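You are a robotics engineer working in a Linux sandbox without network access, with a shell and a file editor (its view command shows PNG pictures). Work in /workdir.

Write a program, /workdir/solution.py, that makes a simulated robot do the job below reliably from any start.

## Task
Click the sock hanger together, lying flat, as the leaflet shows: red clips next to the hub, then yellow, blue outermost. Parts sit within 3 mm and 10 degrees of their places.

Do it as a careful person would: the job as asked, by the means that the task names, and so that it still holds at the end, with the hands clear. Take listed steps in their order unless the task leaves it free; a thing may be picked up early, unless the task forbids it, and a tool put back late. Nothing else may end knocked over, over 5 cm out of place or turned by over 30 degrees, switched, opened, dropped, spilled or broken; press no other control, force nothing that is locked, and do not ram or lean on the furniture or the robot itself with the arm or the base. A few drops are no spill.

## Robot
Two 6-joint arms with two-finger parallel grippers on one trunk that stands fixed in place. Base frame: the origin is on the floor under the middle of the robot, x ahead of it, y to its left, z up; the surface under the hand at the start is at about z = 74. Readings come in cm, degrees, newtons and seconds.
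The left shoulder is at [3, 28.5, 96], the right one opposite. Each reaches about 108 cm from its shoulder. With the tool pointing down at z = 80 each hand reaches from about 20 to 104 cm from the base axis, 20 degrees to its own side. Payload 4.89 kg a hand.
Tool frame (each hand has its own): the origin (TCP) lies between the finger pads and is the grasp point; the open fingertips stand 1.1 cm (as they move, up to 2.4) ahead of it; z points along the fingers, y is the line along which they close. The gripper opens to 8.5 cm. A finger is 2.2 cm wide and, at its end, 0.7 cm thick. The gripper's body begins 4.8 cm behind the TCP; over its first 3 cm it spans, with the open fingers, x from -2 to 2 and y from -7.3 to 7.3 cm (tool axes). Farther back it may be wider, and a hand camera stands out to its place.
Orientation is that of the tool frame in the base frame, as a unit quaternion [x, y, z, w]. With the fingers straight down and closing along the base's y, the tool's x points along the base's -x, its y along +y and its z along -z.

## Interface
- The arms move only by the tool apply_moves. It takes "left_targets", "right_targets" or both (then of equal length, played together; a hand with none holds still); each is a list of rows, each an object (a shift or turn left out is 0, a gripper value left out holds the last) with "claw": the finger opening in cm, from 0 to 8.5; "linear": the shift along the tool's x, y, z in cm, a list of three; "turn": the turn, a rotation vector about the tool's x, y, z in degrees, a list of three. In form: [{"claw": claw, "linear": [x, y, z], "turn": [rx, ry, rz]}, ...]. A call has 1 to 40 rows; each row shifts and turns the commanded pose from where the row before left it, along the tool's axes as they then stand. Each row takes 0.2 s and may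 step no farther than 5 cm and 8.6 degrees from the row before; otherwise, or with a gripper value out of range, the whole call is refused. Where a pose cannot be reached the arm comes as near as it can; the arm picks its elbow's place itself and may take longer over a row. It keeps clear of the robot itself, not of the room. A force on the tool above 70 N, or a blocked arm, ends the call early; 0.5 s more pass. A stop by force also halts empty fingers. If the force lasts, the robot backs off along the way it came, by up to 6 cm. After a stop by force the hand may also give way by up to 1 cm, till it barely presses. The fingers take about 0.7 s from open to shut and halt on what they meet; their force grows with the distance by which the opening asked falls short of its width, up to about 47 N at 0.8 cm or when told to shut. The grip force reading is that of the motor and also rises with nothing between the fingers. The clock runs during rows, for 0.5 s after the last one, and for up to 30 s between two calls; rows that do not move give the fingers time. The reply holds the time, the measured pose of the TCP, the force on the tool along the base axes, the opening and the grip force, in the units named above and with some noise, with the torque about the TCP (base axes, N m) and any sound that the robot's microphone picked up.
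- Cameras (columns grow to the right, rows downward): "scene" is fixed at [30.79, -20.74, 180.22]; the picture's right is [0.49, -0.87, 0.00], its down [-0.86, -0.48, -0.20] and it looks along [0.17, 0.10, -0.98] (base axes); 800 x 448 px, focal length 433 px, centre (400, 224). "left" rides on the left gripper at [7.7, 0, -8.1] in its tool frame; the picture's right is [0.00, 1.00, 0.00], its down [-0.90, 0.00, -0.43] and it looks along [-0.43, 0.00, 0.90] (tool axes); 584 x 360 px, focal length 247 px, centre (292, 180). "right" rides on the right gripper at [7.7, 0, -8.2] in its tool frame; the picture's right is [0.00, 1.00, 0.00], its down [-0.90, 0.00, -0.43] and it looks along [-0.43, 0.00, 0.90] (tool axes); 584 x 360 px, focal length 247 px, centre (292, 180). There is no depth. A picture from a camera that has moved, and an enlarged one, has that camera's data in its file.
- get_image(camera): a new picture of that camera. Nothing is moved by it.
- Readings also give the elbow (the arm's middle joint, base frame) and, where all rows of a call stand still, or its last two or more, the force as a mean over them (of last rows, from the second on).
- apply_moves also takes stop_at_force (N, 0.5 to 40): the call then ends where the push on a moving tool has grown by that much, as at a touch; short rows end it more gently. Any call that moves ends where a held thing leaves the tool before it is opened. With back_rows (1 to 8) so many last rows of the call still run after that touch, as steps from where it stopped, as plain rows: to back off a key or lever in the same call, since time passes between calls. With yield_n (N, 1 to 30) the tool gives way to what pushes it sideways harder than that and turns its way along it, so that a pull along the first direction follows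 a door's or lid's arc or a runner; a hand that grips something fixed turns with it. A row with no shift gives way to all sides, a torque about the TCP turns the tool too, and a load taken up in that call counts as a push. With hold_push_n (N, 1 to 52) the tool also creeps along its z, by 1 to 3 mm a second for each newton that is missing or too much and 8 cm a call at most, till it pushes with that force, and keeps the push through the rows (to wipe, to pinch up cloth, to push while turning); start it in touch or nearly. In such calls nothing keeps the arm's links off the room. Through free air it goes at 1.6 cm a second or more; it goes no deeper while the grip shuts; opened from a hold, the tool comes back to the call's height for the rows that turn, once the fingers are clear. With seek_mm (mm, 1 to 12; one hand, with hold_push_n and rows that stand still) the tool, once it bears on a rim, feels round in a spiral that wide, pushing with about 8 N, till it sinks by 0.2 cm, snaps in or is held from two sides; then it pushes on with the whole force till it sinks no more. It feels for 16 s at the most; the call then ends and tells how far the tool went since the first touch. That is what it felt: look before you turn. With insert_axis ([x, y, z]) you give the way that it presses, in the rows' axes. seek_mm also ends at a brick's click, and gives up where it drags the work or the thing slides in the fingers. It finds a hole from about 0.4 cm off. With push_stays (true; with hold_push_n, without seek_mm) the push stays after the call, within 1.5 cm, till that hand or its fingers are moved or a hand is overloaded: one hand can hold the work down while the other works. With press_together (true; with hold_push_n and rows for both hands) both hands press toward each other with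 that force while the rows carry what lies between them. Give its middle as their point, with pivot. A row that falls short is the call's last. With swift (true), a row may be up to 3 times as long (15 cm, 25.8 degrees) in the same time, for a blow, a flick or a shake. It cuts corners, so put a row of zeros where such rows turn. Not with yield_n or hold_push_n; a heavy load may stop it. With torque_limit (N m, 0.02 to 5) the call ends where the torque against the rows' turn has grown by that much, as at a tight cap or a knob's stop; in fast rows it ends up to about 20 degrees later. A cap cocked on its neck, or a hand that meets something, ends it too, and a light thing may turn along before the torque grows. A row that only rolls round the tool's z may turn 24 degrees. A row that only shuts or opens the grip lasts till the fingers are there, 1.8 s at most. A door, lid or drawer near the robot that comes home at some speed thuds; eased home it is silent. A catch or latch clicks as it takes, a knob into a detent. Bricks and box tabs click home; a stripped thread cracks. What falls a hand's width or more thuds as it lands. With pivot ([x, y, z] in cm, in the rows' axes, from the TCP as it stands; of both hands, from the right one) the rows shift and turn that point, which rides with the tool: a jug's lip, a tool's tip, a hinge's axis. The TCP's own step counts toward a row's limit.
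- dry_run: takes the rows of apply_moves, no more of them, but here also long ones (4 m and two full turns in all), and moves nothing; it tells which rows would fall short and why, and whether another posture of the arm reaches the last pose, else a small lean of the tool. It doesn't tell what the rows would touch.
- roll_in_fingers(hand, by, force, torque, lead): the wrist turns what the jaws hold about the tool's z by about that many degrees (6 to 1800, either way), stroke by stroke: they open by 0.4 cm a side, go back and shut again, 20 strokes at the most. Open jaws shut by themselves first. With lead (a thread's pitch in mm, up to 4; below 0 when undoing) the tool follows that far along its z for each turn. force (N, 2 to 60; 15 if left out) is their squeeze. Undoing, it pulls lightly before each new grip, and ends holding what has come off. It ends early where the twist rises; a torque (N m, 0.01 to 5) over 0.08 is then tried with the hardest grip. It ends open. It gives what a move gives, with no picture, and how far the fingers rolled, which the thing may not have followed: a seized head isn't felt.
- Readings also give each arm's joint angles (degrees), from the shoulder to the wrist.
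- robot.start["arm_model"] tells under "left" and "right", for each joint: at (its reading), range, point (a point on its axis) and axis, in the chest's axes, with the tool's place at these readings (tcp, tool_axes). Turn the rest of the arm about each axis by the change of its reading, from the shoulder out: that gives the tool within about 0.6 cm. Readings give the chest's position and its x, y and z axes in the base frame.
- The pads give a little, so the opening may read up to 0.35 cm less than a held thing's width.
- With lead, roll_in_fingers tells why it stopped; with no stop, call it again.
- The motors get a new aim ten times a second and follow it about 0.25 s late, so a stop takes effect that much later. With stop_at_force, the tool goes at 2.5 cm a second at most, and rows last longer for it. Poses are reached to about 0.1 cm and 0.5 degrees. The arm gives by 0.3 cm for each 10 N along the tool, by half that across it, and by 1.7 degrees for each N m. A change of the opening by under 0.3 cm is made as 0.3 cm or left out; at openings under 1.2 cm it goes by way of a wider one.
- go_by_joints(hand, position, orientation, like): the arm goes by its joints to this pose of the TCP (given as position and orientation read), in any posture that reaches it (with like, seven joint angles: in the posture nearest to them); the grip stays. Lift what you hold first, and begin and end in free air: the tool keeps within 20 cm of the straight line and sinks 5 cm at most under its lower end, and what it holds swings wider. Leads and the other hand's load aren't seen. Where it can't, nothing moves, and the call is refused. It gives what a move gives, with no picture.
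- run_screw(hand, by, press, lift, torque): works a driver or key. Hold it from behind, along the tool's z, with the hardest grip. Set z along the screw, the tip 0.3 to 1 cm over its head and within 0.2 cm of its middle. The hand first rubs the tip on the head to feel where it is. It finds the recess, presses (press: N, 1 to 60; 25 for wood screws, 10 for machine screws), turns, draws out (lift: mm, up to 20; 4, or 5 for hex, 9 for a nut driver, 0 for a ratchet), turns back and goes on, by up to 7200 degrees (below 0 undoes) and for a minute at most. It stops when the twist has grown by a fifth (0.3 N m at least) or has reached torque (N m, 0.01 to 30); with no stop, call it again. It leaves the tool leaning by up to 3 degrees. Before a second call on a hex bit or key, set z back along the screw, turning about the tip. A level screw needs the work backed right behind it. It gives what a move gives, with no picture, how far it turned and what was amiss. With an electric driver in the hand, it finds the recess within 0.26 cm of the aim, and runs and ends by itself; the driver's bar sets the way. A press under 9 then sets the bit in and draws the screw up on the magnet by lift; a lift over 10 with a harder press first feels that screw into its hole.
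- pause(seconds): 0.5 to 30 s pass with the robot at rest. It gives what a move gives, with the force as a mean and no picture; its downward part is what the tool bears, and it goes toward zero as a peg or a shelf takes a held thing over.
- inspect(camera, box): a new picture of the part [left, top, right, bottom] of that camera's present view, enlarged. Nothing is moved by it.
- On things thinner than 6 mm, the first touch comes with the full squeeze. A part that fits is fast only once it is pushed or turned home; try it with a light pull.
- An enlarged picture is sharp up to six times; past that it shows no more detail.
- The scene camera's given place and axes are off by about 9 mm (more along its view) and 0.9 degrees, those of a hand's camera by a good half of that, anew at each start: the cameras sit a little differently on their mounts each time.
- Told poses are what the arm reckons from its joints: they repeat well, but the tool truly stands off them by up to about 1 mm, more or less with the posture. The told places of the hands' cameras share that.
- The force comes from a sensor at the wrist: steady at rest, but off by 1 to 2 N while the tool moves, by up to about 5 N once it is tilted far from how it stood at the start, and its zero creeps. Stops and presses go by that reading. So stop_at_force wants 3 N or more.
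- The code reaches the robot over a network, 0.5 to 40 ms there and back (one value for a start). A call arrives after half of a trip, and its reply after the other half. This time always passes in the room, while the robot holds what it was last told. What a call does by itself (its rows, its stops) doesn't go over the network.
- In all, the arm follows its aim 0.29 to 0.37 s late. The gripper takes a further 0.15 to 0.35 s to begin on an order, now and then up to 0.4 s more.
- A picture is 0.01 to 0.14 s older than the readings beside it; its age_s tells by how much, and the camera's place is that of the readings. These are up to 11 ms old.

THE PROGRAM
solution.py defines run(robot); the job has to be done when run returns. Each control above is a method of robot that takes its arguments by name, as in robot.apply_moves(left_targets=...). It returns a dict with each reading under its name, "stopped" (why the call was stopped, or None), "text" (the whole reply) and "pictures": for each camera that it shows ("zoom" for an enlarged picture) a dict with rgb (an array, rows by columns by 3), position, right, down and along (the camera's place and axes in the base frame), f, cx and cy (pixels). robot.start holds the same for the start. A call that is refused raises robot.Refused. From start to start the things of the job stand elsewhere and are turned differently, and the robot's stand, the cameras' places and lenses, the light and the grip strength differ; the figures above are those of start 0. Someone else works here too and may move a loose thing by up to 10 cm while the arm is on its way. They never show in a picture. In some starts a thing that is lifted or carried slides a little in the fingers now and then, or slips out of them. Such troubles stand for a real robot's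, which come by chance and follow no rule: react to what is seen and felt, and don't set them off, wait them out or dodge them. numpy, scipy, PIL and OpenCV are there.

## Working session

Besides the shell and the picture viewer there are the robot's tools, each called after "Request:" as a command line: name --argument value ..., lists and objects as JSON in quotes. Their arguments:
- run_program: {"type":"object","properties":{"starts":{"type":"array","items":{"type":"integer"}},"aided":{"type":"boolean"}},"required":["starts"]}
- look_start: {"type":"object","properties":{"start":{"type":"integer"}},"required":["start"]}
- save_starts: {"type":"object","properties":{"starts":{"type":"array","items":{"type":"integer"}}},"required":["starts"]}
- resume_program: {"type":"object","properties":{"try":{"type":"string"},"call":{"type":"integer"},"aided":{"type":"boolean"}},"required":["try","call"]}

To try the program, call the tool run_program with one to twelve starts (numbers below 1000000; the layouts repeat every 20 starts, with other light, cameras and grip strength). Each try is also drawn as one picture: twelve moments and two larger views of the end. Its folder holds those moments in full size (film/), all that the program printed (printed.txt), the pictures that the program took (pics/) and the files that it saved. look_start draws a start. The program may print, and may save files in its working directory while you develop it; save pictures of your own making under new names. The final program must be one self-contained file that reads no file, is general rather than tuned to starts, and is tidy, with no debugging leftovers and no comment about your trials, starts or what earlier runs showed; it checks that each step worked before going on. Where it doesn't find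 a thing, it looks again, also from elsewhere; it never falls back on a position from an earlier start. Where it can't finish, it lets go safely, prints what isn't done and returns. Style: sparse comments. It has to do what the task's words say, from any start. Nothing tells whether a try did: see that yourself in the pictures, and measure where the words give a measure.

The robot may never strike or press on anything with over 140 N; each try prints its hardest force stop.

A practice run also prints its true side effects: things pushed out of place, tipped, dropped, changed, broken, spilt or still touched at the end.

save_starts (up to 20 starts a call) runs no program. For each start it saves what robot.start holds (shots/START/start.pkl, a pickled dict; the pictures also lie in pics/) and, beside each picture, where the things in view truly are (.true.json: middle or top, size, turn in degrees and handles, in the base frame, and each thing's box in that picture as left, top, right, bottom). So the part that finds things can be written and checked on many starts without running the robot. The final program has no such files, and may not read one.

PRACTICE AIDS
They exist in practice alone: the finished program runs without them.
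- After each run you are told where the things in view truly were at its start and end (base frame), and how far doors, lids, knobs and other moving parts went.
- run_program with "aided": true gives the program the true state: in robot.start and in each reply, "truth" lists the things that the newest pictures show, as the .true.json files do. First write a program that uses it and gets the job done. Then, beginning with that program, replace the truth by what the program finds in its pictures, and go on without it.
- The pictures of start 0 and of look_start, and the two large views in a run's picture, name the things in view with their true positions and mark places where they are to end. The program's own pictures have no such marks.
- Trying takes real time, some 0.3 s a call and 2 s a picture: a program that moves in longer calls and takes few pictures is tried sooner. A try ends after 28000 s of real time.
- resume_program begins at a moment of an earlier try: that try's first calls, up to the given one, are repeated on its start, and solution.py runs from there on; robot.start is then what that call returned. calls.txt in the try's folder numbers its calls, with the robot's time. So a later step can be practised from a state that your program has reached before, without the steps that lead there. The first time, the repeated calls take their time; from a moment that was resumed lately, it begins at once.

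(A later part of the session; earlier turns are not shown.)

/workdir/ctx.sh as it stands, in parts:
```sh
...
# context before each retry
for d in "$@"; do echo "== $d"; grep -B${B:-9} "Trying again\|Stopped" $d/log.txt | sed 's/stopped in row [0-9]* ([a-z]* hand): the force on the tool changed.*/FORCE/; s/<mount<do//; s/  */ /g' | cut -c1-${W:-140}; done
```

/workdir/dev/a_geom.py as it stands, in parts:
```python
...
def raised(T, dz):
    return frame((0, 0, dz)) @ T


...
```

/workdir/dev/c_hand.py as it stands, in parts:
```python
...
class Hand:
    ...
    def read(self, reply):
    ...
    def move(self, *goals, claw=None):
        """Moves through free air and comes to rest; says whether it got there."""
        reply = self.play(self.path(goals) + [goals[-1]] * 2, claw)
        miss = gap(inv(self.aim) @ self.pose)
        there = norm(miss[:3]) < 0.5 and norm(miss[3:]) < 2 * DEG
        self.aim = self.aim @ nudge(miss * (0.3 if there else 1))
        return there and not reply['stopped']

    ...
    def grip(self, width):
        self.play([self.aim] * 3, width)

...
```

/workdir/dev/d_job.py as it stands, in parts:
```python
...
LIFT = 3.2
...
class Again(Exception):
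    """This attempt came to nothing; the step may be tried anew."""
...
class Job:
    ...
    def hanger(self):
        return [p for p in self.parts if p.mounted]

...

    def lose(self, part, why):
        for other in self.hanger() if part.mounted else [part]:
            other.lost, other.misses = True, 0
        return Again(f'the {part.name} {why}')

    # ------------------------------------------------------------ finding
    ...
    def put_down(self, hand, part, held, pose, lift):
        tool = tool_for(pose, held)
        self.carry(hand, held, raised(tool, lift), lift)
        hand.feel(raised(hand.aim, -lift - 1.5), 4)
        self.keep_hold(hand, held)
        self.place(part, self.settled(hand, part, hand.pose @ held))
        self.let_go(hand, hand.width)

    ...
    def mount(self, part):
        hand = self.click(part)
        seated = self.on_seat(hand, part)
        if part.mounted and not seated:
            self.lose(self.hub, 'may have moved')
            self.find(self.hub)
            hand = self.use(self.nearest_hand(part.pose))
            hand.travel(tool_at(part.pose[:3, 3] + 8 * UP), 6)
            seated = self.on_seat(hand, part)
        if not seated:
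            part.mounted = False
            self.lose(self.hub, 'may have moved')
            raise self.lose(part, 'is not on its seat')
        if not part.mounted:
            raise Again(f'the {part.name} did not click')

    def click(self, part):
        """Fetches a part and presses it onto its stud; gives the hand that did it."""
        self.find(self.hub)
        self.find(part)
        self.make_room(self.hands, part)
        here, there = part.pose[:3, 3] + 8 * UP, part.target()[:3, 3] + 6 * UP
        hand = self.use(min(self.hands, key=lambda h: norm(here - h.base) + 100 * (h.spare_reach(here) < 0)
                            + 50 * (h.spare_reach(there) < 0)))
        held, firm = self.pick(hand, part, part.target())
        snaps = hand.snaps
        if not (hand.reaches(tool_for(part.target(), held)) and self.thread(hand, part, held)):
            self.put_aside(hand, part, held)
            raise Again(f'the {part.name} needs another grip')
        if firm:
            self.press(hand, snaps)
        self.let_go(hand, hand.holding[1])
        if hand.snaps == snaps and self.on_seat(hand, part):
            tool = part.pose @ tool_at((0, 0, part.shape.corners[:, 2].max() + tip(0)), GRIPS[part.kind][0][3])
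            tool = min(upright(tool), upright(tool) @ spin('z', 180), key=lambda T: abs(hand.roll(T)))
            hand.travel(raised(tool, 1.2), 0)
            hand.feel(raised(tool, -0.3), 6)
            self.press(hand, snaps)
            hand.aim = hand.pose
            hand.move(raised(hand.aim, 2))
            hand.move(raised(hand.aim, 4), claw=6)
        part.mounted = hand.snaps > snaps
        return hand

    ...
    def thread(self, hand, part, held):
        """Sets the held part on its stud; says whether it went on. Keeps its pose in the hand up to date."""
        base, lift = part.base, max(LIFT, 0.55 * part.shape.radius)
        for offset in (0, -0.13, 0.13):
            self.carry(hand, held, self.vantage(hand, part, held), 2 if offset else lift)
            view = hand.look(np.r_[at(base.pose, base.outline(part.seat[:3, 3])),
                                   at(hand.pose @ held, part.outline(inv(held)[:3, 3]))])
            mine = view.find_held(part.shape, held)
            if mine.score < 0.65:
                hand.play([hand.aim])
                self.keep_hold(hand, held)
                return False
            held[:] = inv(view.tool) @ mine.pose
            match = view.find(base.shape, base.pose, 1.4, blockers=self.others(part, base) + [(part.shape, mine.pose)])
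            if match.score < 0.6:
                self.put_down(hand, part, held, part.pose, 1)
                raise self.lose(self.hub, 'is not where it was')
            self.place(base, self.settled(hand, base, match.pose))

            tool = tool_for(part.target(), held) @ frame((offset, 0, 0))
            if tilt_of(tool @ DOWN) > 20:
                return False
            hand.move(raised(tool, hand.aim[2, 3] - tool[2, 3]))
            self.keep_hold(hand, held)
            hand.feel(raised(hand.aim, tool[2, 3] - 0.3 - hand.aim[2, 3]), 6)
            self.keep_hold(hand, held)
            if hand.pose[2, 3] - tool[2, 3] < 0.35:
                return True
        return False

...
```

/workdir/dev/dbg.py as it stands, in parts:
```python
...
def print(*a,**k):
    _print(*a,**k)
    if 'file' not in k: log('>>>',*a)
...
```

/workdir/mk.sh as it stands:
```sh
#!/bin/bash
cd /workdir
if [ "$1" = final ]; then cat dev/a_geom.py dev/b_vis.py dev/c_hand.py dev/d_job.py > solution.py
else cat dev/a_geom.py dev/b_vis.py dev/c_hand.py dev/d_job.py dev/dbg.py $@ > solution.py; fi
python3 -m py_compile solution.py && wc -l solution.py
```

```bash
cd /workdir && cat > dev/ed.py <<'E'
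def sub(f,a,b,n=1):
    s=open(f).read(); assert s.count(a)==n,(f,a,s.count(a)); open(f,'w').write(s.replace(a,b))
def block(f,start,end,new):
    s=open(f).read(); i=s.index(start); j=s.index(end,i); open(f,'w').write(s[:i]+new+s[j:])
A,B,C,D,G=['/workdir/dev/%s.py'%n for n in('a_geom','b_vis','c_hand','d_job','dbg')]
E
python3 - <<'E'
exec(open('/workdir/dev/ed.py').read())
sub(D,"""    def lose(self, part, why):
        for other in self.hanger() if part.mounted else [part]:
            other.lost, other.misses = True, 0
        return Again(f'the {part.name} {why}')
""","""    def forget(self, part):
        for other in self.hanger() if part.mounted else [part]:
            other.lost, other.misses = True, 0

    def lose(self, part, why):
        self.forget(part)
        return Again(f'the {part.name} {why}')
""")
sub(D,"self.lose(self.hub, 'may have moved')","self.forget(self.hub)",2)
sub(D,"self.put_down(hand, part, held, part.pose, 1)","self.put_down(hand, part, held, part.pose, LIFT)")
sub(D,"""            hand.aim = hand.pose
            hand.move(raised(hand.aim, 2))
            hand.move(raised(hand.aim, 4), claw=6)
""","""            hand.move(raised(tool, 5))
            hand.grip(6)
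""")
E
./mk.sh; wc -l dev/[a-d]*.py
```

```text
1198 solution.py
  246 dev/a_geom.py
  250 dev/b_vis.py
   39 dev/base.py
   26 dev/bias.py
   72 dev/bundle.py
  138 dev/c_hand.py
  499 dev/d_job.py
   65 dev/dbg.py
 1335 total
```

Request:
run_program --starts '[1,2,4,6,7,9,10,11,12,13,14,15]'

```text
start 1: the program ran to its end; ended at 415 s after 245 calls; force stops 0; side effects: none; picture: runs/012_start1/film.png
truly, at the start (base frame, cm): hanger hub middle [63.8, 1.7, 75.0], turned -76.0 degrees; left hanger arm middle [63.1, 35.8, 75.2], turned -6.0 degrees; right hanger arm middle [62.1, 30.5, 75.2], turned -6.0 degrees; hanger hook middle [67.6, 24.0, 75.2], turned -96.0 degrees; hub cover middle [54.2, 25.6, 75.0], turned -96.0 degrees; red sock clip middle [69.3, -27.9, 75.1], turned -95.0 degrees; yellow sock clip middle [55.4, -37.1, 75.1], turned -95.0 degrees; blue sock clip middle [55.9, -31.9, 75.1], turned -95.0 degrees; red sock clip middle [68.4, -38.3, 75.1], turned -95.0 degrees; yellow sock clip middle [56.4, -26.7, 75.1], turned -95.0 degrees; blue sock clip middle [68.9, -33.1, 75.1], turned -95.0 degrees; grey clip tray middle [61.2, -32.4, 74.5], turned -95.0 degrees; grey arm tray middle [62.3, 29.9, 74.5], turned -96.0 degrees; sock hanger leaflet middle [89.3, -4.7, 87.3], turned -90.0 degrees
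truly, at the end (base frame, cm): hanger hub middle [63.2, 1.0, 75.1], turned -60.0 degrees; left hanger arm middle [58.3, 9.0, 74.7], turned -60.0 degrees; right hanger arm middle [67.6, -7.3, 74.7], turned -61.0 degrees; hanger hook middle [69.2, 4.4, 74.7], turned -60.0 degrees; hub cover middle [63.2, 1.0, 76.0], turned -163.0 degrees; red sock clip middle [63.3, -7.1, 74.6], turned -61.0 degrees; yellow sock clip middle [54.1, 9.1, 74.6], turned -60.0 degrees; blue sock clip middle [51.8, 12.9, 74.6], turned -60.0 degrees; red sock clip middle [56.3, 5.2, 74.6], turned -60.0 degrees; yellow sock clip middle [65.5, -11.0, 74.6], turned -61.0 degrees; blue sock clip middle [67.7, -15.0, 74.6], turned -61.0 degrees; grey clip tray middle [61.2, -32.4, 74.5], turned -95.0 degrees; grey arm tray middle [62.3, 29.9, 74.5], turned -96.0 degrees
The hanger is clicked together.

start 2: the program ran to its end; ended at 407 s after 252 calls; force stops 0; side effects: none; picture: runs/012_start2/film.png
truly, at the start (base frame, cm): hanger hub middle [49.7, 11.0, 75.0], turned -77.0 degrees; left hanger arm middle [45.2, 45.7, 75.2], turned 2.0 degrees; right hanger arm middle [44.9, 40.3, 75.2], turned 2.0 degrees; hanger hook middle [51.3, 34.6, 75.2], turned -88.0 degrees; hub cover middle [37.8, 34.3, 75.0], turned -88.0 degrees; red sock clip middle [52.7, -19.3, 75.1], turned -93.0 degrees; yellow sock clip middle [39.2, -29.0, 75.1], turned -93.0 degrees; blue sock clip middle [39.5, -23.8, 75.1], turned -93.0 degrees; red sock clip middle [52.2, -29.7, 75.1], turned -93.0 degrees; yellow sock clip middle [39.7, -18.6, 75.1], turned -93.0 degrees; blue sock clip middle [52.5, -24.5, 75.1], turned -93.0 degrees; grey clip tray middle [44.7, -24.1,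 74.5], turned -93.0 degrees; sock hanger leaflet middle [75.6, 6.3, 87.3], turned -81.0 degrees; grey arm tray middle [45.2, 39.7, 74.5], turned -88.0 degrees
truly, at the end (base frame, cm): hanger hub middle [47.1, 9.1, 75.1], turned -75.0 degrees; left hanger arm middle [44.4, 18.1, 74.7], turned -75.0 degrees; right hanger arm middle [49.2, -0.1, 74.7], turned -76.0 degrees; hanger hook middle [53.7, 10.9, 74.7], turned -75.0 degrees; hub cover middle [47.1, 9.1, 76.0], turned -107.0 degrees; red sock clip middle [45.1, 1.2, 74.6], turned -75.0 degrees; yellow sock clip middle [40.3, 19.3, 74.6], turned -75.0 degrees; blue sock clip middle [39.1, 23.7, 74.6], turned -75.0 degrees; red sock clip middle [41.5, 14.9, 74.6], turned -74.0 degrees; yellow sock clip middle [46.2, -3.1, 74.6], turned -76.0 degrees; blue sock clip middle [47.3, -7.4, 74.6], turned -76.0 degrees; grey arm tray middle [45.2, 39.7, 74.5], turned -88.0 degrees; grey clip tray middle [44.7, -24.1, 74.5], turned -93.0 degrees
Trying again: the blue clip of the right arm is not where it was
The hanger is clicked together.

start 4: the program ran to its end; ended at 403 s after 247 calls; force stops 0; side effects: none; picture: runs/012_start4/film.png
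truly, at the start (base frame, cm): hanger hub middle [63.5, 6.3, 75.0], turned -87.0 degrees; left hanger arm middle [65.5, 46.2, 75.2], turned -2.0 degrees; right hanger arm middle [65.0, 40.8, 75.2], turned -2.0 degrees; hanger hook middle [71.0, 34.8, 75.2], turned -92.0 degrees; hub cover middle [57.5, 35.2, 75.0], turned -92.0 degrees; red sock clip middle [69.7, -17.9, 75.1], turned -92.0 degrees; yellow sock clip middle [56.3, -27.7, 75.1], turned -92.0 degrees; blue sock clip middle [56.5, -22.5, 75.1], turned -92.0 degrees; red sock clip middle [69.3, -28.3, 75.1], turned -92.0 degrees; yellow sock clip middle [56.8, -17.3, 75.1], turned -92.0 degrees; blue sock clip middle [69.5, -23.1, 75.1], turned -92.0 degrees; grey arm tray middle [65.2, 40.2, 74.5], turned -92.0 degrees; grey clip tray middle [61.8, -22.7, 74.5], turned -92.0 degrees; sock hanger leaflet middle [93.6, 2.3, 87.3], turned -74.0 degrees
truly, at the end (base frame, cm): hanger hub middle [63.7, 8.7, 75.1], turned -86.0 degrees; left hanger arm middle [62.7, 18.0, 74.7], turned -85.0 degrees; right hanger arm middle [64.0, -0.7, 74.7], turned -87.0 degrees; hanger hook middle [70.5, 9.2, 74.7], turned -86.0 degrees; hub cover middle [63.7, 8.7, 76.0], turned -174.0 degrees; red sock clip middle [60.3, 1.4, 74.6], turned -87.0 degrees; yellow sock clip middle [58.9, 19.9, 74.6], turned -85.0 degrees; blue sock clip middle [60.8, -7.6, 74.6], turned -87.0 degrees; red sock clip middle [59.2, 15.4, 74.6], turned -85.0 degrees; yellow sock clip middle [60.5, -3.1, 74.6], turned -86.0 degrees; blue sock clip middle [58.5, 24.4, 74.6], turned -86.0 degrees; grey arm tray middle [65.2, 40.2, 74.5], turned -92.0 degrees; sock hanger leaflet middle [93.6, 2.3, 87.3], turned -74.0 degrees
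Trying again: the blue clip of the left arm is not where it was
The hanger is clicked together.

start 6: the program ran to its end; ended at 424 s after 250 calls; force stops 0; side effects: none; picture: runs/012_start6/film.png
truly, at the start (base frame, cm): hanger hub middle [64.8, -0.3, 75.0], turned -109.0 degrees; left hanger arm middle [60.2, 36.2, 75.2], turned 2.0 degrees; right hanger arm middle [60.0, 30.8, 75.2], turned 2.0 degrees; hanger hook middle [66.3, 25.1, 75.2], turned -88.0 degrees; hub cover middle [52.2, 24.0, 75.0], turned -47.0 degrees; red sock clip middle [66.5, -27.1, 75.1], turned -89.0 degrees; yellow sock clip middle [53.7, -37.6, 75.1], turned -89.0 degrees; blue sock clip middle [53.6, -32.4, 75.1], turned -89.0 degrees; red sock clip middle [66.7, -37.5, 75.1], turned -89.0 degrees; yellow sock clip middle [53.5, -27.2, 75.1], turned -89.0 degrees; blue sock clip middle [66.6, -32.3, 75.1], turned -89.0 degrees; grey clip tray middle [58.9, -32.4, 74.5], turned -89.0 degrees; grey arm tray middle [60.2, 30.2, 74.5], turned -88.0 degrees; sock hanger leaflet middle [87.8, -5.5, 87.3], turned -83.0 degrees
truly, at the end (base frame, cm): hanger hub middle [60.8, -1.3, 75.1], turned -116.0 degrees; left hanger arm middle [64.7, 7.2, 74.7], turned -116.0 degrees; right hanger arm middle [56.5, -9.7, 74.7], turned -115.0 degrees; hanger hook middle [66.9, -4.3, 74.7], turned -116.0 degrees; hub cover middle [60.8, -1.3, 76.0], turned -172.0 degrees; red sock clip middle [54.2, -6.1, 74.6], turned -115.0 degrees; yellow sock clip middle [62.4, 10.8, 74.6], turned -116.0 degrees; blue sock clip middle [64.4, 14.8, 74.6], turned -116.0 degrees; red sock clip middle [60.4, 6.7, 74.6], turned -117.0 degrees; yellow sock clip middle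 [52.3, -10.2, 74.6], turned -115.0 degrees; blue sock clip middle [50.4, -14.2, 74.6], turned -115.0 degrees; grey clip tray middle [58.9, -32.4, 74.5], turned -89.0 degrees; grey arm tray middle [60.2, 30.2, 74.5], turned -88.0 degrees
The hanger is clicked together.

start 7: the program ran to its end; ended at 422 s after 255 calls; force stops 0; side effects: none; picture: runs/012_start7/film.png
truly, at the start (base frame, cm): hanger hub middle [46.9, 2.3, 75.0], turned -110.0 degrees; left hanger arm middle [45.3, 41.2, 75.2], turned -3.0 degrees; right hanger arm middle [44.7, 35.8, 75.2], turned -3.0 degrees; hanger hook middle [50.5, 29.6, 75.2], turned -93.0 degrees; hub cover middle [37.1, 30.4, 75.0], turned -93.0 degrees; red sock clip middle [55.8, -21.5, 75.1], turned -82.0 degrees; yellow sock clip middle [44.3, -33.6, 75.1], turned -82.0 degrees; blue sock clip middle [43.6, -28.4, 75.1], turned -82.0 degrees; red sock clip middle [57.2, -31.8, 75.1], turned -82.0 degrees; yellow sock clip middle [42.9, -23.3, 75.1], turned -82.0 degrees; blue sock clip middle [56.5, -26.7, 75.1], turned -82.0 degrees; sock hanger leaflet middle [71.3, 7.4, 87.3], turned -89.0 degrees; grey clip tray middle [48.8, -27.7, 74.5], turned -82.0 degrees; grey arm tray middle [44.8, 35.2, 74.5], turned -93.0 degrees
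truly, at the end (base frame, cm): hanger hub middle [43.0, 3.9, 75.1], turned -101.0 degrees; left hanger arm middle [44.5, 13.1, 74.7], turned -101.0 degrees; right hanger arm middle [41.0, -5.3, 74.7], turned -101.0 degrees; hanger hook middle [49.8, 2.6, 74.7], turned -100.0 degrees; hub cover middle [43.0, 3.9, 76.0], turned -136.0 degrees; red sock clip middle [37.9, -2.4, 74.6], turned -101.0 degrees; yellow sock clip middle [41.3, 15.9, 74.6], turned -100.0 degrees; blue sock clip middle [42.2, 20.4, 74.6], turned -101.0 degrees; red sock clip middle [40.5, 11.5, 74.6], turned -100.0 degrees; yellow sock clip middle [37.1, -6.8, 74.6], turned -101.0 degrees; blue sock clip middle [36.2, -11.3, 74.6], turned -100.0 degrees; grey arm tray middle [44.8, 35.2, 74.5], turned -93.0 degrees; grey clip tray middle [48.8, -27.7, 74.5], turned -82.0 degrees
Trying again: the right arm is not where it was
The hanger is clicked together.

start 9: the program ran to its end; ended at 393 s after 236 calls; force stops 0; side effects: none; picture: runs/012_start9/film.png
truly, at the start (base frame, cm): hanger hub middle [64.1, -2.0, 75.0], turned -94.0 degrees; left hanger arm middle [61.6, 36.1, 75.2], turned 12.0 degrees; right hanger arm middle [62.3, 30.8, 75.2], turned 12.0 degrees; hanger hook middle [69.5, 26.3, 75.2], turned -78.0 degrees; hub cover middle [56.3, 23.6, 75.0], turned -78.0 degrees; red sock clip middle [68.1, -28.4, 75.1], turned -88.0 degrees; yellow sock clip middle [55.5, -39.2, 75.1], turned -88.0 degrees; blue sock clip middle [55.3, -34.0, 75.1], turned -88.0 degrees; red sock clip middle [68.4, -38.8, 75.1], turned -88.0 degrees; yellow sock clip middle [55.1, -28.9, 75.1], turned -88.0 degrees; blue sock clip middle [68.3, -33.6, 75.1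], turned -88.0 degrees; grey arm tray middle [62.6, 30.3, 74.5], turned -78.0 degrees; grey clip tray middle [60.6, -33.9, 74.5], turned -88.0 degrees; sock hanger leaflet middle [92.1, 1.3, 87.3], turned -85.0 degrees
truly, at the end (base frame, cm): hanger hub middle [64.4, -2.0, 75.1], turned -95.0 degrees; left hanger arm middle [65.0, 7.3, 74.7], turned -95.0 degrees; right hanger arm middle [63.3, -11.4, 74.7], turned -95.0 degrees; hanger hook middle [71.2, -2.6, 74.7], turned -95.0 degrees; hub cover middle [64.4, -2.0, 76.0], turned -174.0 degrees; red sock clip middle [59.9, -8.8, 74.6], turned -95.0 degrees; yellow sock clip middle [61.6, 9.8, 74.6], turned -95.0 degrees; blue sock clip middle [62.0, 14.3, 74.6], turned -95.0 degrees; red sock clip middle [61.2, 5.4, 74.6], turned -95.0 degrees; yellow sock clip middle [59.5, -13.3, 74.6], turned -95.0 degrees; blue sock clip middle [59.1, -17.8, 74.6], turned -95.0 degrees; grey clip tray middle [60.6, -33.9, 74.5], turned -88.0 degrees; grey arm tray middle [62.6, 30.3, 74.5], turned -78.0 degrees
The hanger is clicked together.

start 10: the program ran to its end; ended at 372 s after 233 calls; force stops 0; side effects: none; picture: runs/012_start10/film.png
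truly, at the start (base frame, cm): hanger hub middle [60.4, 11.4, 75.0], turned -89.0 degrees; left hanger arm middle [60.0, 50.8, 75.2], turned -9.0 degrees; right hanger arm middle [58.8, 45.5, 75.2], turned -9.0 degrees; hanger hook middle [63.9, 38.8, 75.2], turned -99.0 degrees; hub cover middle [50.6, 41.0, 75.0], turned -99.0 degrees; red sock clip middle [64.2, -12.5, 75.1], turned -94.0 degrees; yellow sock clip middle [50.5, -22.0, 75.1], turned -94.0 degrees; blue sock clip middle [50.9, -16.9, 75.1], turned -94.0 degrees; red sock clip middle [63.5, -22.9, 75.1], turned -94.0 degrees; yellow sock clip middle [51.2, -11.7, 75.1], turned -94.0 degrees; blue sock clip middle [63.8, -17.7, 75.1], turned -94.0 degrees; grey clip tray middle [56.1, -17.2, 74.5], turned -94.0 degrees; grey arm tray middle [58.9, 44.9, 74.5], turned -99.0 degrees; sock hanger leaflet middle [87.4, 14.5, 87.3], turned -92.0 degrees
truly, at the end (base frame, cm): hanger hub middle [60.9, 11.8, 75.1], turned -89.0 degrees; left hanger arm middle [60.4, 21.1, 74.7], turned -88.0 degrees; right hanger arm middle [60.7, 2.4, 74.7], turned -90.0 degrees; hanger hook middle [67.8, 12.0, 74.7], turned -88.0 degrees; hub cover middle [60.9, 11.8, 76.0], turned -127.0 degrees; red sock clip middle [57.1, 4.7, 74.6], turned -91.0 degrees; yellow sock clip middle [56.7, 23.2, 74.6], turned -88.0 degrees; blue sock clip middle [57.1, -4.4, 74.6], turned -89.0 degrees; red sock clip middle [56.8, 18.7, 74.6], turned -88.0 degrees; yellow sock clip middle [57.1, 0.2, 74.6], turned -90.0 degrees; blue sock clip middle [56.5, 27.7, 74.6], turned -88.0 degrees; grey arm tray middle [58.9, 44.9, 74.5], turned -99.0 degrees; sock hanger leaflet middle [87.4, 14.5, 87.3], turned -92.0 degrees
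The hanger is clicked together.

start 11: the program ran to its end; ended at 373 s after 221 calls; force stops 0; side effects: none; picture: runs/012_start11/film.png
truly, at the start (base frame, cm): hanger hub middle [58.0, -7.5, 75.0], turned -103.0 degrees; left hanger arm middle [57.7, 31.1, 75.2], turned 1.0 degrees; right hanger arm middle [57.4, 25.7, 75.2], turned 1.0 degrees; hanger hook middle [63.7, 20.0, 75.2], turned -89.0 degrees; hub cover middle [49.0, 18.7, 75.0], turned -160.0 degrees; red sock clip middle [65.0, -31.6, 75.1], turned -81.0 degrees; yellow sock clip middle [53.9, -43.9, 75.1], turned -81.0 degrees; blue sock clip middle [53.0, -38.8, 75.1], turned -81.0 degrees; red sock clip middle [66.7, -41.9, 75.1], turned -81.0 degrees; yellow sock clip middle [52.2, -33.7, 75.1], turned -81.0 degrees; blue sock clip middle [65.9, -36.7, 75.1], turned -81.0 degrees; grey arm tray middle [57.6, 25.2, 74.5], turned -89.0 degrees; grey clip tray middle [58.2, -38.0, 74.5], turned -81.0 degrees; sock hanger leaflet middle [86.8, 0.4, 87.3], turned -82.0 degrees
truly, at the end (base frame, cm): hanger hub middle [58.3, -7.8, 75.1], turned -105.0 degrees; left hanger arm middle [60.4, 1.4, 74.7], turned -104.0 degrees; right hanger arm middle [55.7, -16.8, 74.7], turned -104.0 degrees; hanger hook middle [64.9, -9.5, 74.7], turned -104.0 degrees; hub cover middle [58.3, -7.8, 76.0], turned -178.0 degrees; red sock clip middle [52.8, -13.7, 74.6], turned -104.0 degrees; yellow sock clip middle [57.4, 4.4, 74.6], turned -104.0 degrees; blue sock clip middle [50.6, -22.4, 74.6], turned -104.0 degrees; red sock clip middle [56.3, 0.1, 74.6], turned -104.0 degrees; yellow sock clip middle [51.7, -18.1, 74.6], turned -104.0 degrees; blue sock clip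 middle [58.5, 8.8, 74.6], turned -104.0 degrees; grey clip tray middle [58.2, -38.0, 74.5], turned -81.0 degrees; grey arm tray middle [57.6, 25.2, 74.5], turned -89.0 degrees
The hanger is clicked together.

start 12: the program ran to its end; ended at 405 s after 257 calls; force stops 0; side effects: none; picture: runs/012_start12/film.png
truly, at the start (base frame, cm): hanger hub middle [61.6, 0.7, 75.0], turned -77.0 degrees; left hanger arm middle [55.1, 35.6, 75.2], turned -1.0 degrees; right hanger arm middle [54.6, 30.2, 75.2], turned -1.0 degrees; hanger hook middle [60.6, 24.3, 75.2], turned -91.0 degrees; hub cover middle [47.2, 24.6, 75.0], turned -91.0 degrees; red sock clip middle [64.2, -27.1, 75.1], turned -85.0 degrees; yellow sock clip middle [52.1, -38.5, 75.1], turned -85.0 degrees; blue sock clip middle [51.6, -33.3, 75.1], turned -85.0 degrees; red sock clip middle [65.0, -37.4, 75.1], turned -85.0 degrees; yellow sock clip middle [51.2, -28.1, 75.1], turned -85.0 degrees; blue sock clip middle [64.6, -32.3, 75.1], turned -85.0 degrees; grey clip tray middle [56.9, -32.9, 74.5], turned -85.0 degrees; grey arm tray middle [54.8, 29.7, 74.5], turned -91.0 degrees
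truly, at the end (base frame, cm): hanger hub middle [59.0, 2.0, 75.1], turned -55.0 degrees; left hanger arm middle [53.3, 9.4, 74.7], turned -54.0 degrees; right hanger arm middle [64.2, -5.9, 74.7], turned -55.0 degrees; hanger hook middle [64.6, 5.9, 74.7], turned -55.0 degrees; hub cover middle [59.0, 2.0, 76.0], turned -149.0 degrees; red sock clip middle [59.9, -6.1, 74.6], turned -55.0 degrees; yellow sock clip middle [49.1, 9.0, 74.6], turned -54.0 degrees; blue sock clip middle [46.4, 12.7, 74.6], turned -54.0 degrees; red sock clip middle [51.7, 5.4, 74.6], turned -54.0 degrees; yellow sock clip middle [62.5, -9.7, 74.6], turned -55.0 degrees; blue sock clip middle [65.2, -13.4, 74.6], turned -55.0 degrees; grey clip tray middle [56.9, -32.9, 74.5], turned -85.0 degrees; grey arm tray middle [54.8, 29.7, 74.5], turned -91.0 degrees
Trying again: the cover is not where it was
The hanger is clicked together.

start 13: the program ran to its end; ended at 414 s after 245 calls; force stops 0; side effects: none; picture: runs/012_start13/film.png
truly, at the start (base frame, cm): hanger hub middle [71.5, 2.2, 75.0], turned -72.0 degrees; left hanger arm middle [67.8, 40.8, 75.2], turned -1.0 degrees; right hanger arm middle [67.3, 35.4, 75.2], turned -1.0 degrees; hanger hook middle [73.4, 29.5, 75.2], turned -91.0 degrees; hub cover middle [60.0, 29.8, 75.0], turned -91.0 degrees; red sock clip middle [71.8, -21.3, 75.1], turned -86.0 degrees; yellow sock clip middle [59.6, -32.6, 75.1], turned -86.0 degrees; blue sock clip middle [59.2, -27.4, 75.1], turned -86.0 degrees; red sock clip middle [72.6, -31.7, 75.1], turned -86.0 degrees; yellow sock clip middle [58.9, -22.2, 75.1], turned -86.0 degrees; blue sock clip middle [72.2, -26.5, 75.1], turned -86.0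 degrees; grey clip tray middle [64.5, -27.0, 74.5], turned -86.0 degrees; grey arm tray middle [67.5, 34.9, 74.5], turned -91.0 degrees
truly, at the end (base frame, cm): hanger hub middle [66.7, 4.2, 75.1], turned -70.0 degrees; left hanger arm middle [63.4, 13.1, 74.7], turned -72.0 degrees; right hanger arm middle [69.6, -4.7, 74.7], turned -70.0 degrees; hanger hook middle [73.1, 6.6, 74.7], turned -70.0 degrees; hub cover middle [66.7, 4.2, 76.0], turned -160.0 degrees; red sock clip middle [65.4, -3.7, 74.6], turned -70.0 degrees; yellow sock clip middle [59.3, 14.0, 74.6], turned -71.0 degrees; blue sock clip middle [68.5, -12.2, 74.6], turned -70.0 degrees; red sock clip middle [60.7, 9.7, 74.6], turned -71.0 degrees; yellow sock clip middle [67.0, -8.0, 74.6], turned -70.0 degrees; blue sock clip middle [57.9, 18.3, 74.6], turned -72.0 degrees; grey arm tray middle [67.5, 34.9, 74.5], turned -91.0 degrees; grey clip tray middle [64.5, -27.0, 74.5], turned -86.0 degrees
The hanger is clicked together.

start 14: the program ran to its end; ended at 455 s after 280 calls; force stops 0; side effects: none; picture: runs/012_start14/film.png
truly, at the start (base frame, cm): hanger hub middle [61.7, 6.0, 75.0], turned -82.0 degrees; left hanger arm middle [55.8, 40.7, 75.2], turned -6.0 degrees; right hanger arm middle [54.9, 35.3, 75.2], turned -6.0 degrees; hanger hook middle [60.4, 28.9, 75.2], turned -96.0 degrees; hub cover middle [47.0, 30.3, 75.0], turned -96.0 degrees; red sock clip middle [66.3, -22.3, 75.1], turned -85.0 degrees; yellow sock clip middle [54.3, -33.9, 75.1], turned -85.0 degrees; blue sock clip middle [53.8, -28.7, 75.1], turned -85.0 degrees; red sock clip middle [67.2, -32.7, 75.1], turned -85.0 degrees; yellow sock clip middle [53.3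, -23.5, 75.1], turned -85.0 degrees; blue sock clip middle [66.7, -27.5, 75.1], turned -85.0 degrees; grey clip tray middle [59.0, -28.2, 74.5], turned -85.0 degrees; grey arm tray middle [55.0, 34.8, 74.5], turned -96.0 degrees
truly, at the end (base frame, cm): hanger hub middle [62.3, 5.6, 75.1], turned -55.0 degrees; left hanger arm middle [56.6, 13.0, 74.7], turned -54.0 degrees; right hanger arm middle [67.5, -2.3, 74.7], turned -55.0 degrees; hanger hook middle [67.9, 9.5, 74.7], turned -55.0 degrees; hub cover middle [62.3, 5.6, 76.0], turned -155.0 degrees; red sock clip middle [63.2, -2.5, 74.6], turned -55.0 degrees; yellow sock clip middle [52.4, 12.7, 74.6], turned -55.0 degrees; blue sock clip middle [49.8, 16.4, 74.6], turned -54.0 degrees; red sock clip middle [55.0, 9.1, 74.6], turned -54.0 degrees; yellow sock clip middle [65.8, -6.1, 74.6], turned -55.0 degrees; blue sock clip middle [68.4, -9.8, 74.6], turned -55.0 degrees; grey arm tray middle [55.0, 34.8, 74.5], turned -96.0 degrees; grey clip tray middle [59.0, -28.2, 74.5], turned -85.0 degrees
Trying again: the right arm is not where it was
Trying again: the right arm slipped out
The hanger is clicked together.

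start 15: the program ran to its end; ended at 140 s after 85 calls; force stops 0; side effects: none; picture: runs/012_start15/film.png
truly, at the start (base frame, cm): hanger hub middle [47.1, -0.5, 75.0], turned -83.0 degrees; left hanger arm middle [45.8, 36.3, 75.2], turned 2.0 degrees; right hanger arm middle [45.6, 30.9, 75.2], turned 2.0 degrees; hanger hook middle [51.9, 25.2, 75.2], turned -88.0 degrees; hub cover middle [38.4, 24.9, 75.0], turned -88.0 degrees; red sock clip middle [55.7, -26.3, 75.1], turned -86.0 degrees; yellow sock clip middle [43.5, -37.6, 75.1], turned -86.0 degrees; blue sock clip middle [43.1, -32.4, 75.1], turned -86.0 degrees; red sock clip middle [56.5, -36.6, 75.1], turned -86.0 degrees; yellow sock clip middle [42.7, -27.2, 75.1], turned -86.0 degrees; blue sock clip middle [56.1, -31.4, 75.1], turned -86.0 degrees; grey arm tray middle [45.8, 30.3, 74.5], turned -88.0 degrees; sock hanger leaflet middle [77.7, -9.2, 87.3], turned -84.0 degrees; grey clip tray middle [48.4, -32.0, 74.5], turned -86.0 degrees
truly, at the end (base frame, cm): hanger hub middle [47.1, -0.5, 75.0], turned -83.0 degrees; left hanger arm middle [45.8, 36.3, 75.2], turned 2.0 degrees; right hanger arm middle [45.4, 29.0, 75.8], turned -1.0 degrees; hanger hook middle [51.9, 25.2, 75.2], turned -88.0 degrees; hub cover middle [38.4, 24.9, 75.0], turned -88.0 degrees; red sock clip middle [55.7, -26.3, 75.1], turned -86.0 degrees; yellow sock clip middle [43.5, -37.6, 75.1], turned -86.0 degrees; blue sock clip middle [43.1, -32.4, 75.1], turned -86.0 degrees; red sock clip middle [56.5, -36.6, 75.1], turned -86.0 degrees; yellow sock clip middle [42.7, -27.2, 75.1], turned -86.0 degrees; blue sock clip middle [56.1, -31.4, 75.1], turned -86.0 degrees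; grey clip tray middle [48.4, -32.0, 74.5], turned -86.0 degrees; grey arm tray middle [45.8, 30.3, 74.5], turned -88.0 degrees
Trying again: the right arm slipped out
Stopped: the right arm is nowhere to be seen
Not clicked on: right arm, left arm, hook, cover, red clip of the right arm, red clip of the left arm, yellow clip of the right arm, yellow clip of the left arm, blue clip of the right arm, blue clip of the left arm
```

```bash
cd /workdir/runs; sed 's/stopped in row [0-9]* ([a-z]* hand): the force on the tool changed.*/FORCE/; s/<mount<do//; s/  */ /g' 012_start15/log.txt | cut -c1-220 | tail -32; ls 012_start15/pics | tail -12; grep -B8 -A6 "slipped" 012_start14/log.txt | sed 's/  */ /g' | cut -c1-220
```

```text
 ov023 <genexpr> right arm score 0.72 n 371 moved [-0.04 0.37 0.01 | -0.2 -0.5 0.1] at [38.42 30.89 73.98] yaw 1.8 tilt 0.6
 t92 l move<pick<click [39.51 30.95 79.36] yaw 2 miss [ 0.01 0.02 -0.01] F [-0.6 0.5 0.6] w 3.6 
 t95 l feel<pick<click [39.46 30.96 77.5 ] yaw 2 miss [-0.04 0.03 0.03] F [-0.4 0.6 0.9] w 3.6 
 t97 l grip<pick<click [39.45 30.96 77.5 ] yaw 2 miss [-0.05 0.03 0.03] F [-0.4 0.7 0.9] w 2.2 
 ov024 pick held right arm score 0.89 n 191 moved [0.00 0.03 0.01 | 0.0 -0.2 -0.3]
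 t99 l move<carry<thread [41. 21.47 81.66] yaw -19 miss [-4.6 28.13 1.5 ] F [0. 0. 0.5] w 0.0 stopped in row 8 (left hand): the held thing left the tool; the commanded pose is now the measured one ['stopped in row 8 (lef
 t101 l let_go<keep_hold<carry [41. 21.47 81.65] yaw -19 miss [ 0. 0. -0.01] F [-0.2 -0.1 0.3] w 3.2 
 t103 l move<let_go<keep_hold [40.97 21.47 87.65] yaw -19 miss [-0.03 0. -0.01] F [-0.1 0.4 -0.2] w 3.2 
>>> Trying again: the right arm slipped out
 t105 l move<travel<find [43.57 19.26 89.97] yaw -0 miss [-0. 0.01 0. ] F [-0.6 1. 0.1] w 8.5 
 ov025 recognise right arm score 0.43 n 393 moved [14.57 -1.34 -0.06 | 0.1 4.5 179.3] at [52.77 28.16 74.21] yaw 179.3 tilt 2.9
 ov026 recognise right arm score 0.28 n 367 moved [1.73 -0.63 -0.21 | 0.4 -0.1 2.3] at [49.68 28.37 74.05] yaw 2.3 tilt 0.4
 t109 l move<travel<find [ 40.54 19.27 107.94] yaw -0 miss [-0.03 0.02 -0.03] F [-0.3 0.3 0.4] w 8.5 
 ov027 recognise right arm score 0.46 n 433 moved [13.95 -1.20 0.36 | -3.0 15.3 178.1] at [52.4 28.05 74.62] yaw 178.8 tilt 10.0
 ov028 recognise right arm score 0.32 n 386 moved [-1.43 -0.72 -0.03 | -9.2 -0.6 -0.8] at [46.77 28.28 74.24] yaw -0.9 tilt 9.2
 ov029 recognise right arm score 0.33 n 454 moved [15.33 -1.10 -0.08 | 1.0 11.4 176.2] at [44.03 28.4 74.19] yaw 176.5 tilt 7.4
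 t114 l move<travel<find [4.6010e+01 1.0000e-02 1.0794e+02] yaw -0 miss [ 0.01 0.01 -0.03] F [-0.4 0.1 0.2] w 8.5 
 ov030 recognise right arm score 0.46 n 388 moved [-0.39 -0.35 -0.23 | 0.4 1.0 -0.5] at [37.81 29.15 74.04] yaw -0.5 tilt 1.1
 ov031 recognise right arm score 0.29 n 376 moved [16.04 -0.16 -0.03 | 0.1 -2.2 177.1] at [46.51 29.27 74.24] yaw -5.2 tilt 1.4
 t117 l move<travel<find [6.402e+01 9.000e-02 1.080e+02] yaw -0 miss [0.02 0.09 0.03] F [-0.2 0.1 0.1] w 8.5 
 ov032 recognise right arm score 0.34 n 372 moved [14.92 -0.20 -0.34 | 1.3 -6.1 175.0] at [50.14 28.89 73.93] yaw -2.5 tilt 4.1
 ov033 recognise right arm score 0.21 n 381 moved [13.30 -0.23 -0.24 | -2.1 -0.0 176.4] at [52.14 28.88 74.03] yaw -24.6 tilt 1.3
 t122 l move<travel<find [ 45.94 29.95 107.93] yaw -0 miss [-0.06 -0.05 -0.04] F [-0.2 -0.2 0.4] w 8.5 
 ov034 recognise right arm score 0.46 n 323 moved [1.33 0.44 -0.06 | 1.4 0.4 -1.2] at [39.53 29.44 74.21] yaw -1.2 tilt 1.4
 ov035 recognise right arm score 0.29 n 356 moved [-0.99 0.45 -0.15 | 2.2 -1.2 0.3] at [46.96 29.2 74.12] yaw 0.3 tilt 2.5
 t126 l move<travel<find [ 63.98 30.02 107.99] yaw -0 miss [-0.02 0.02 0.02] F [-0.2 0.1 0.5] w 8.5 
 t130 l move<travel<park [ 44.88 49.94 106.03] yaw -0 miss [-0.12 -0.06 0.06] F [-0.5 0.3 0.3] w 8.5 
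 t133 r move<travel<find [ 46.12 -29.9 107.99] yaw -0 miss [0.12 0.1 0.02] F [ 0.1 -0.3 0.2] w 8.53 
 t136 r move<travel<find [ 64.12 -29.93 108. ] yaw -0 miss [0.12 0.07 0.03] F [-0.3 -0.2 -0.3] w 8.53 
>>> Stopped: the right arm is nowhere to be seen
 t140 r move<travel<park [ 45.03 -49.93 105.99] yaw -0 miss [0.03 0.07 0.02] F [ 0.3 -0.2 0.3] w 8.53 
>>> Not clicked on: right arm, left arm, hook, cover, red clip of the right arm, red clip of the left arm, yellow clip of the right arm, yellow clip of the left arm, blue clip of the right arm, blue clip of the left arm
091_left.json
091_left.png
092_zoom.json
092_zoom.png
093_zoom.json
093_zoom.png
096_left.json
096_left.png
100_right.json
100_right.png
102_right.json
102_right.png
 ov038 <genexpr> right arm score 0.75 n 371 moved [0.14 -0.00 0.01 | -0.3 -1.2 0.0] at [50.77 35.72 73.95] yaw -8.2 tilt 1.3
 t138 l move<pick<click [51.85 35.58 79.33] yaw -8 miss [ 0.03 0. -0.01] F [-0.3 0.1 0.5] w 3.63 
 t141 l feel<pick<click [51.89 35.61 77.4 ] yaw -8 miss [ 0.07 0.03 -0.04] F [-0.1 -0.5 0.1] w 3.63 
 t143 l grip<pick<click [51.89 35.6 77.4 ] yaw -8 miss [ 0.07 0.02 -0.04] F [-0.1 -0.7 0. ] w 2.19 
 ov039 pick held right arm score 0.85 n 175 moved [0.03 -0.07 0.01 | -0.0 -0.1 0.2]
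 t144 l move<carry<thread [53.58 30.04 81.84] yaw -16 miss [-9.83 30.17 1.65] F [ 0. -0.8 -0.6] w 0.0 stopped in row 6 (left hand): the held thing left the tool; the commanded pose is now the measured one ['stopped in ro
 t146 l let_go<keep_hold<carry [53.59 30.03 81.84] yaw -16 miss [ 0.01 -0.01 0. ] F [-0.3 0.2 -0.1] w 3.21 
 t148 l move<let_go<keep_hold [53.6 30.01 87.82] yaw -16 miss [ 0.02 -0.03 -0.02] F [-0.2 -0.5 -1.2] w 3.21 
>>> Trying again: the right arm slipped out
 t150 l move<travel<find [56.24 28.13 89.92] yaw -0 miss [-0. -0.03 -0.02] F [-0.6 0. -0.2] w 8.52 
 ov040 recognise right arm score 0.72 n 402 moved [14.64 -0.41 0.00 | 1.0 -1.1 179.6] at [49.99 35.3 74.24] yaw -7.4 tilt 0.9
 ov041 recognise right arm score 0.48 n 379 moved [-0.07 0.07 -0.03 | -1.1 -0.7 -1.5] at [48.68 41.67 74.21] yaw -6.2 tilt 1.3
 ov042 recognise right arm score 0.33 n 343 moved [14.85 -0.03 -0.21 | 0.9 10.3 179.4] at [59.48 33.7 74.03] yaw -7.3 tilt 6.6
 t154 l move<travel<pick [51.27 35.14 83.28] yaw -7 miss [-0.01 0. 0.04] F [-0.1 -0.5 0. ] w 3.6 
 ov043 <genexpr> right arm score 0.90 n 371 moved [-0.03 -0.09 0.00 | -0.1 -0.1 0.1] at [49.95 35.22 74.44] yaw -7.2 tilt 0.1
```

View /workdir/runs/012_start15/film.png

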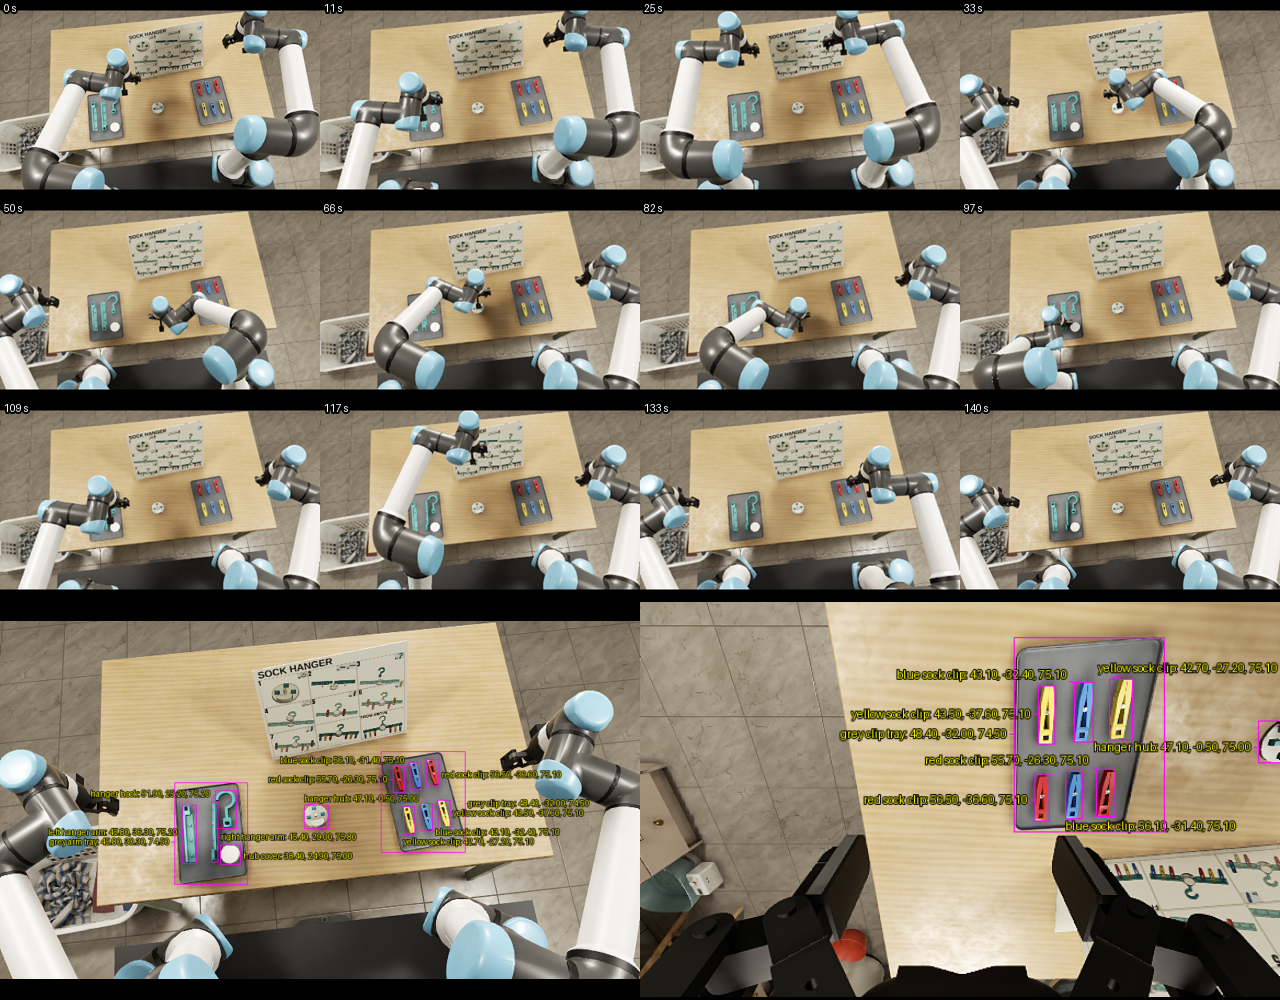

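```bash
cd /workdir; ls runs/012_start15/pics | tr '\n' ' '; python3 - <<'E'
import cv2,numpy as np,glob
fs=sorted(glob.glob('/workdir/runs/012_start15/pics/*.png'))
sel=[f for f in fs if int(f.split('/')[-1][:3])>=66][:4]
print(sel)
ims=[cv2.imread(f) for f in sel]; ims=[cv2.resize(i,(700,432)) for i in ims]
cv2.imwrite('/tmp/s.png',np.vstack([np.hstack(ims[:2]),np.hstack(ims[2:])]))
E
```

```text
000_left.json 000_left.png 000_right.json 000_right.png 000_scene.json 000_scene.png 005_left.json 005_left.png 006_zoom.json 006_zoom.png 007_zoom.json 007_zoom.png 008_zoom.json 008_zoom.png 009_zoom.json 009_zoom.png 010_zoom.json 010_zoom.png 011_zoom.json 011_zoom.png 012_zoom.json 012_zoom.png 014_zoom.json 014_zoom.png 016_left.json 016_left.png 019_right.json 019_right.png 020_zoom.json 020_zoom.png 021_zoom.json 021_zoom.png 022_zoom.json 022_zoom.png 023_zoom.json 023_zoom.png 024_zoom.json 024_zoom.png 027_right.json 027_right.png 031_zoom.json 031_zoom.png 033_zoom.json 033_zoom.png 036_zoom.json 036_zoom.png 038_zoom.json 038_zoom.png 047_zoom.json 047_zoom.png 049_zoom.json 049_zoom.png 052_zoom.json 052_zoom.png 054_zoom.json 054_zoom.png 061_zoom.json 061_zoom.png 066_zoom.json 066_zoom.png 072_left.json 072_left.png 073_zoom.json 073_zoom.png 074_zoom.json 074_zoom.png 077_left.json 077_left.png 078_zoom.json 078_zoom.png 079_zoom.json 079_zoom.png 080_zoom.json 080_zoom.png 082_left.json 082_left.png 083_zoom.json 083_zoom.png 084_zoom.json 084_zoom.png 087_left.json 087_left.png 088_zoom.json 088_zoom.png 089_zoom.json 089_zoom.png 091_left.json 091_left.png 092_zoom.json 092_zoom.png 093_zoom.json 093_zoom.png 096_left.json 096_left.png 100_right.json 100_right.png 102_right.json 102_right.png ['/workdir/runs/012_start15/pics/066_zoom.png', '/workdir/runs/012_start15/pics/072_left.png',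 '/workdir/runs/012_start15/pics/073_zoom.png', '/workdir/runs/012_start15/pics/074_zoom.png']
```

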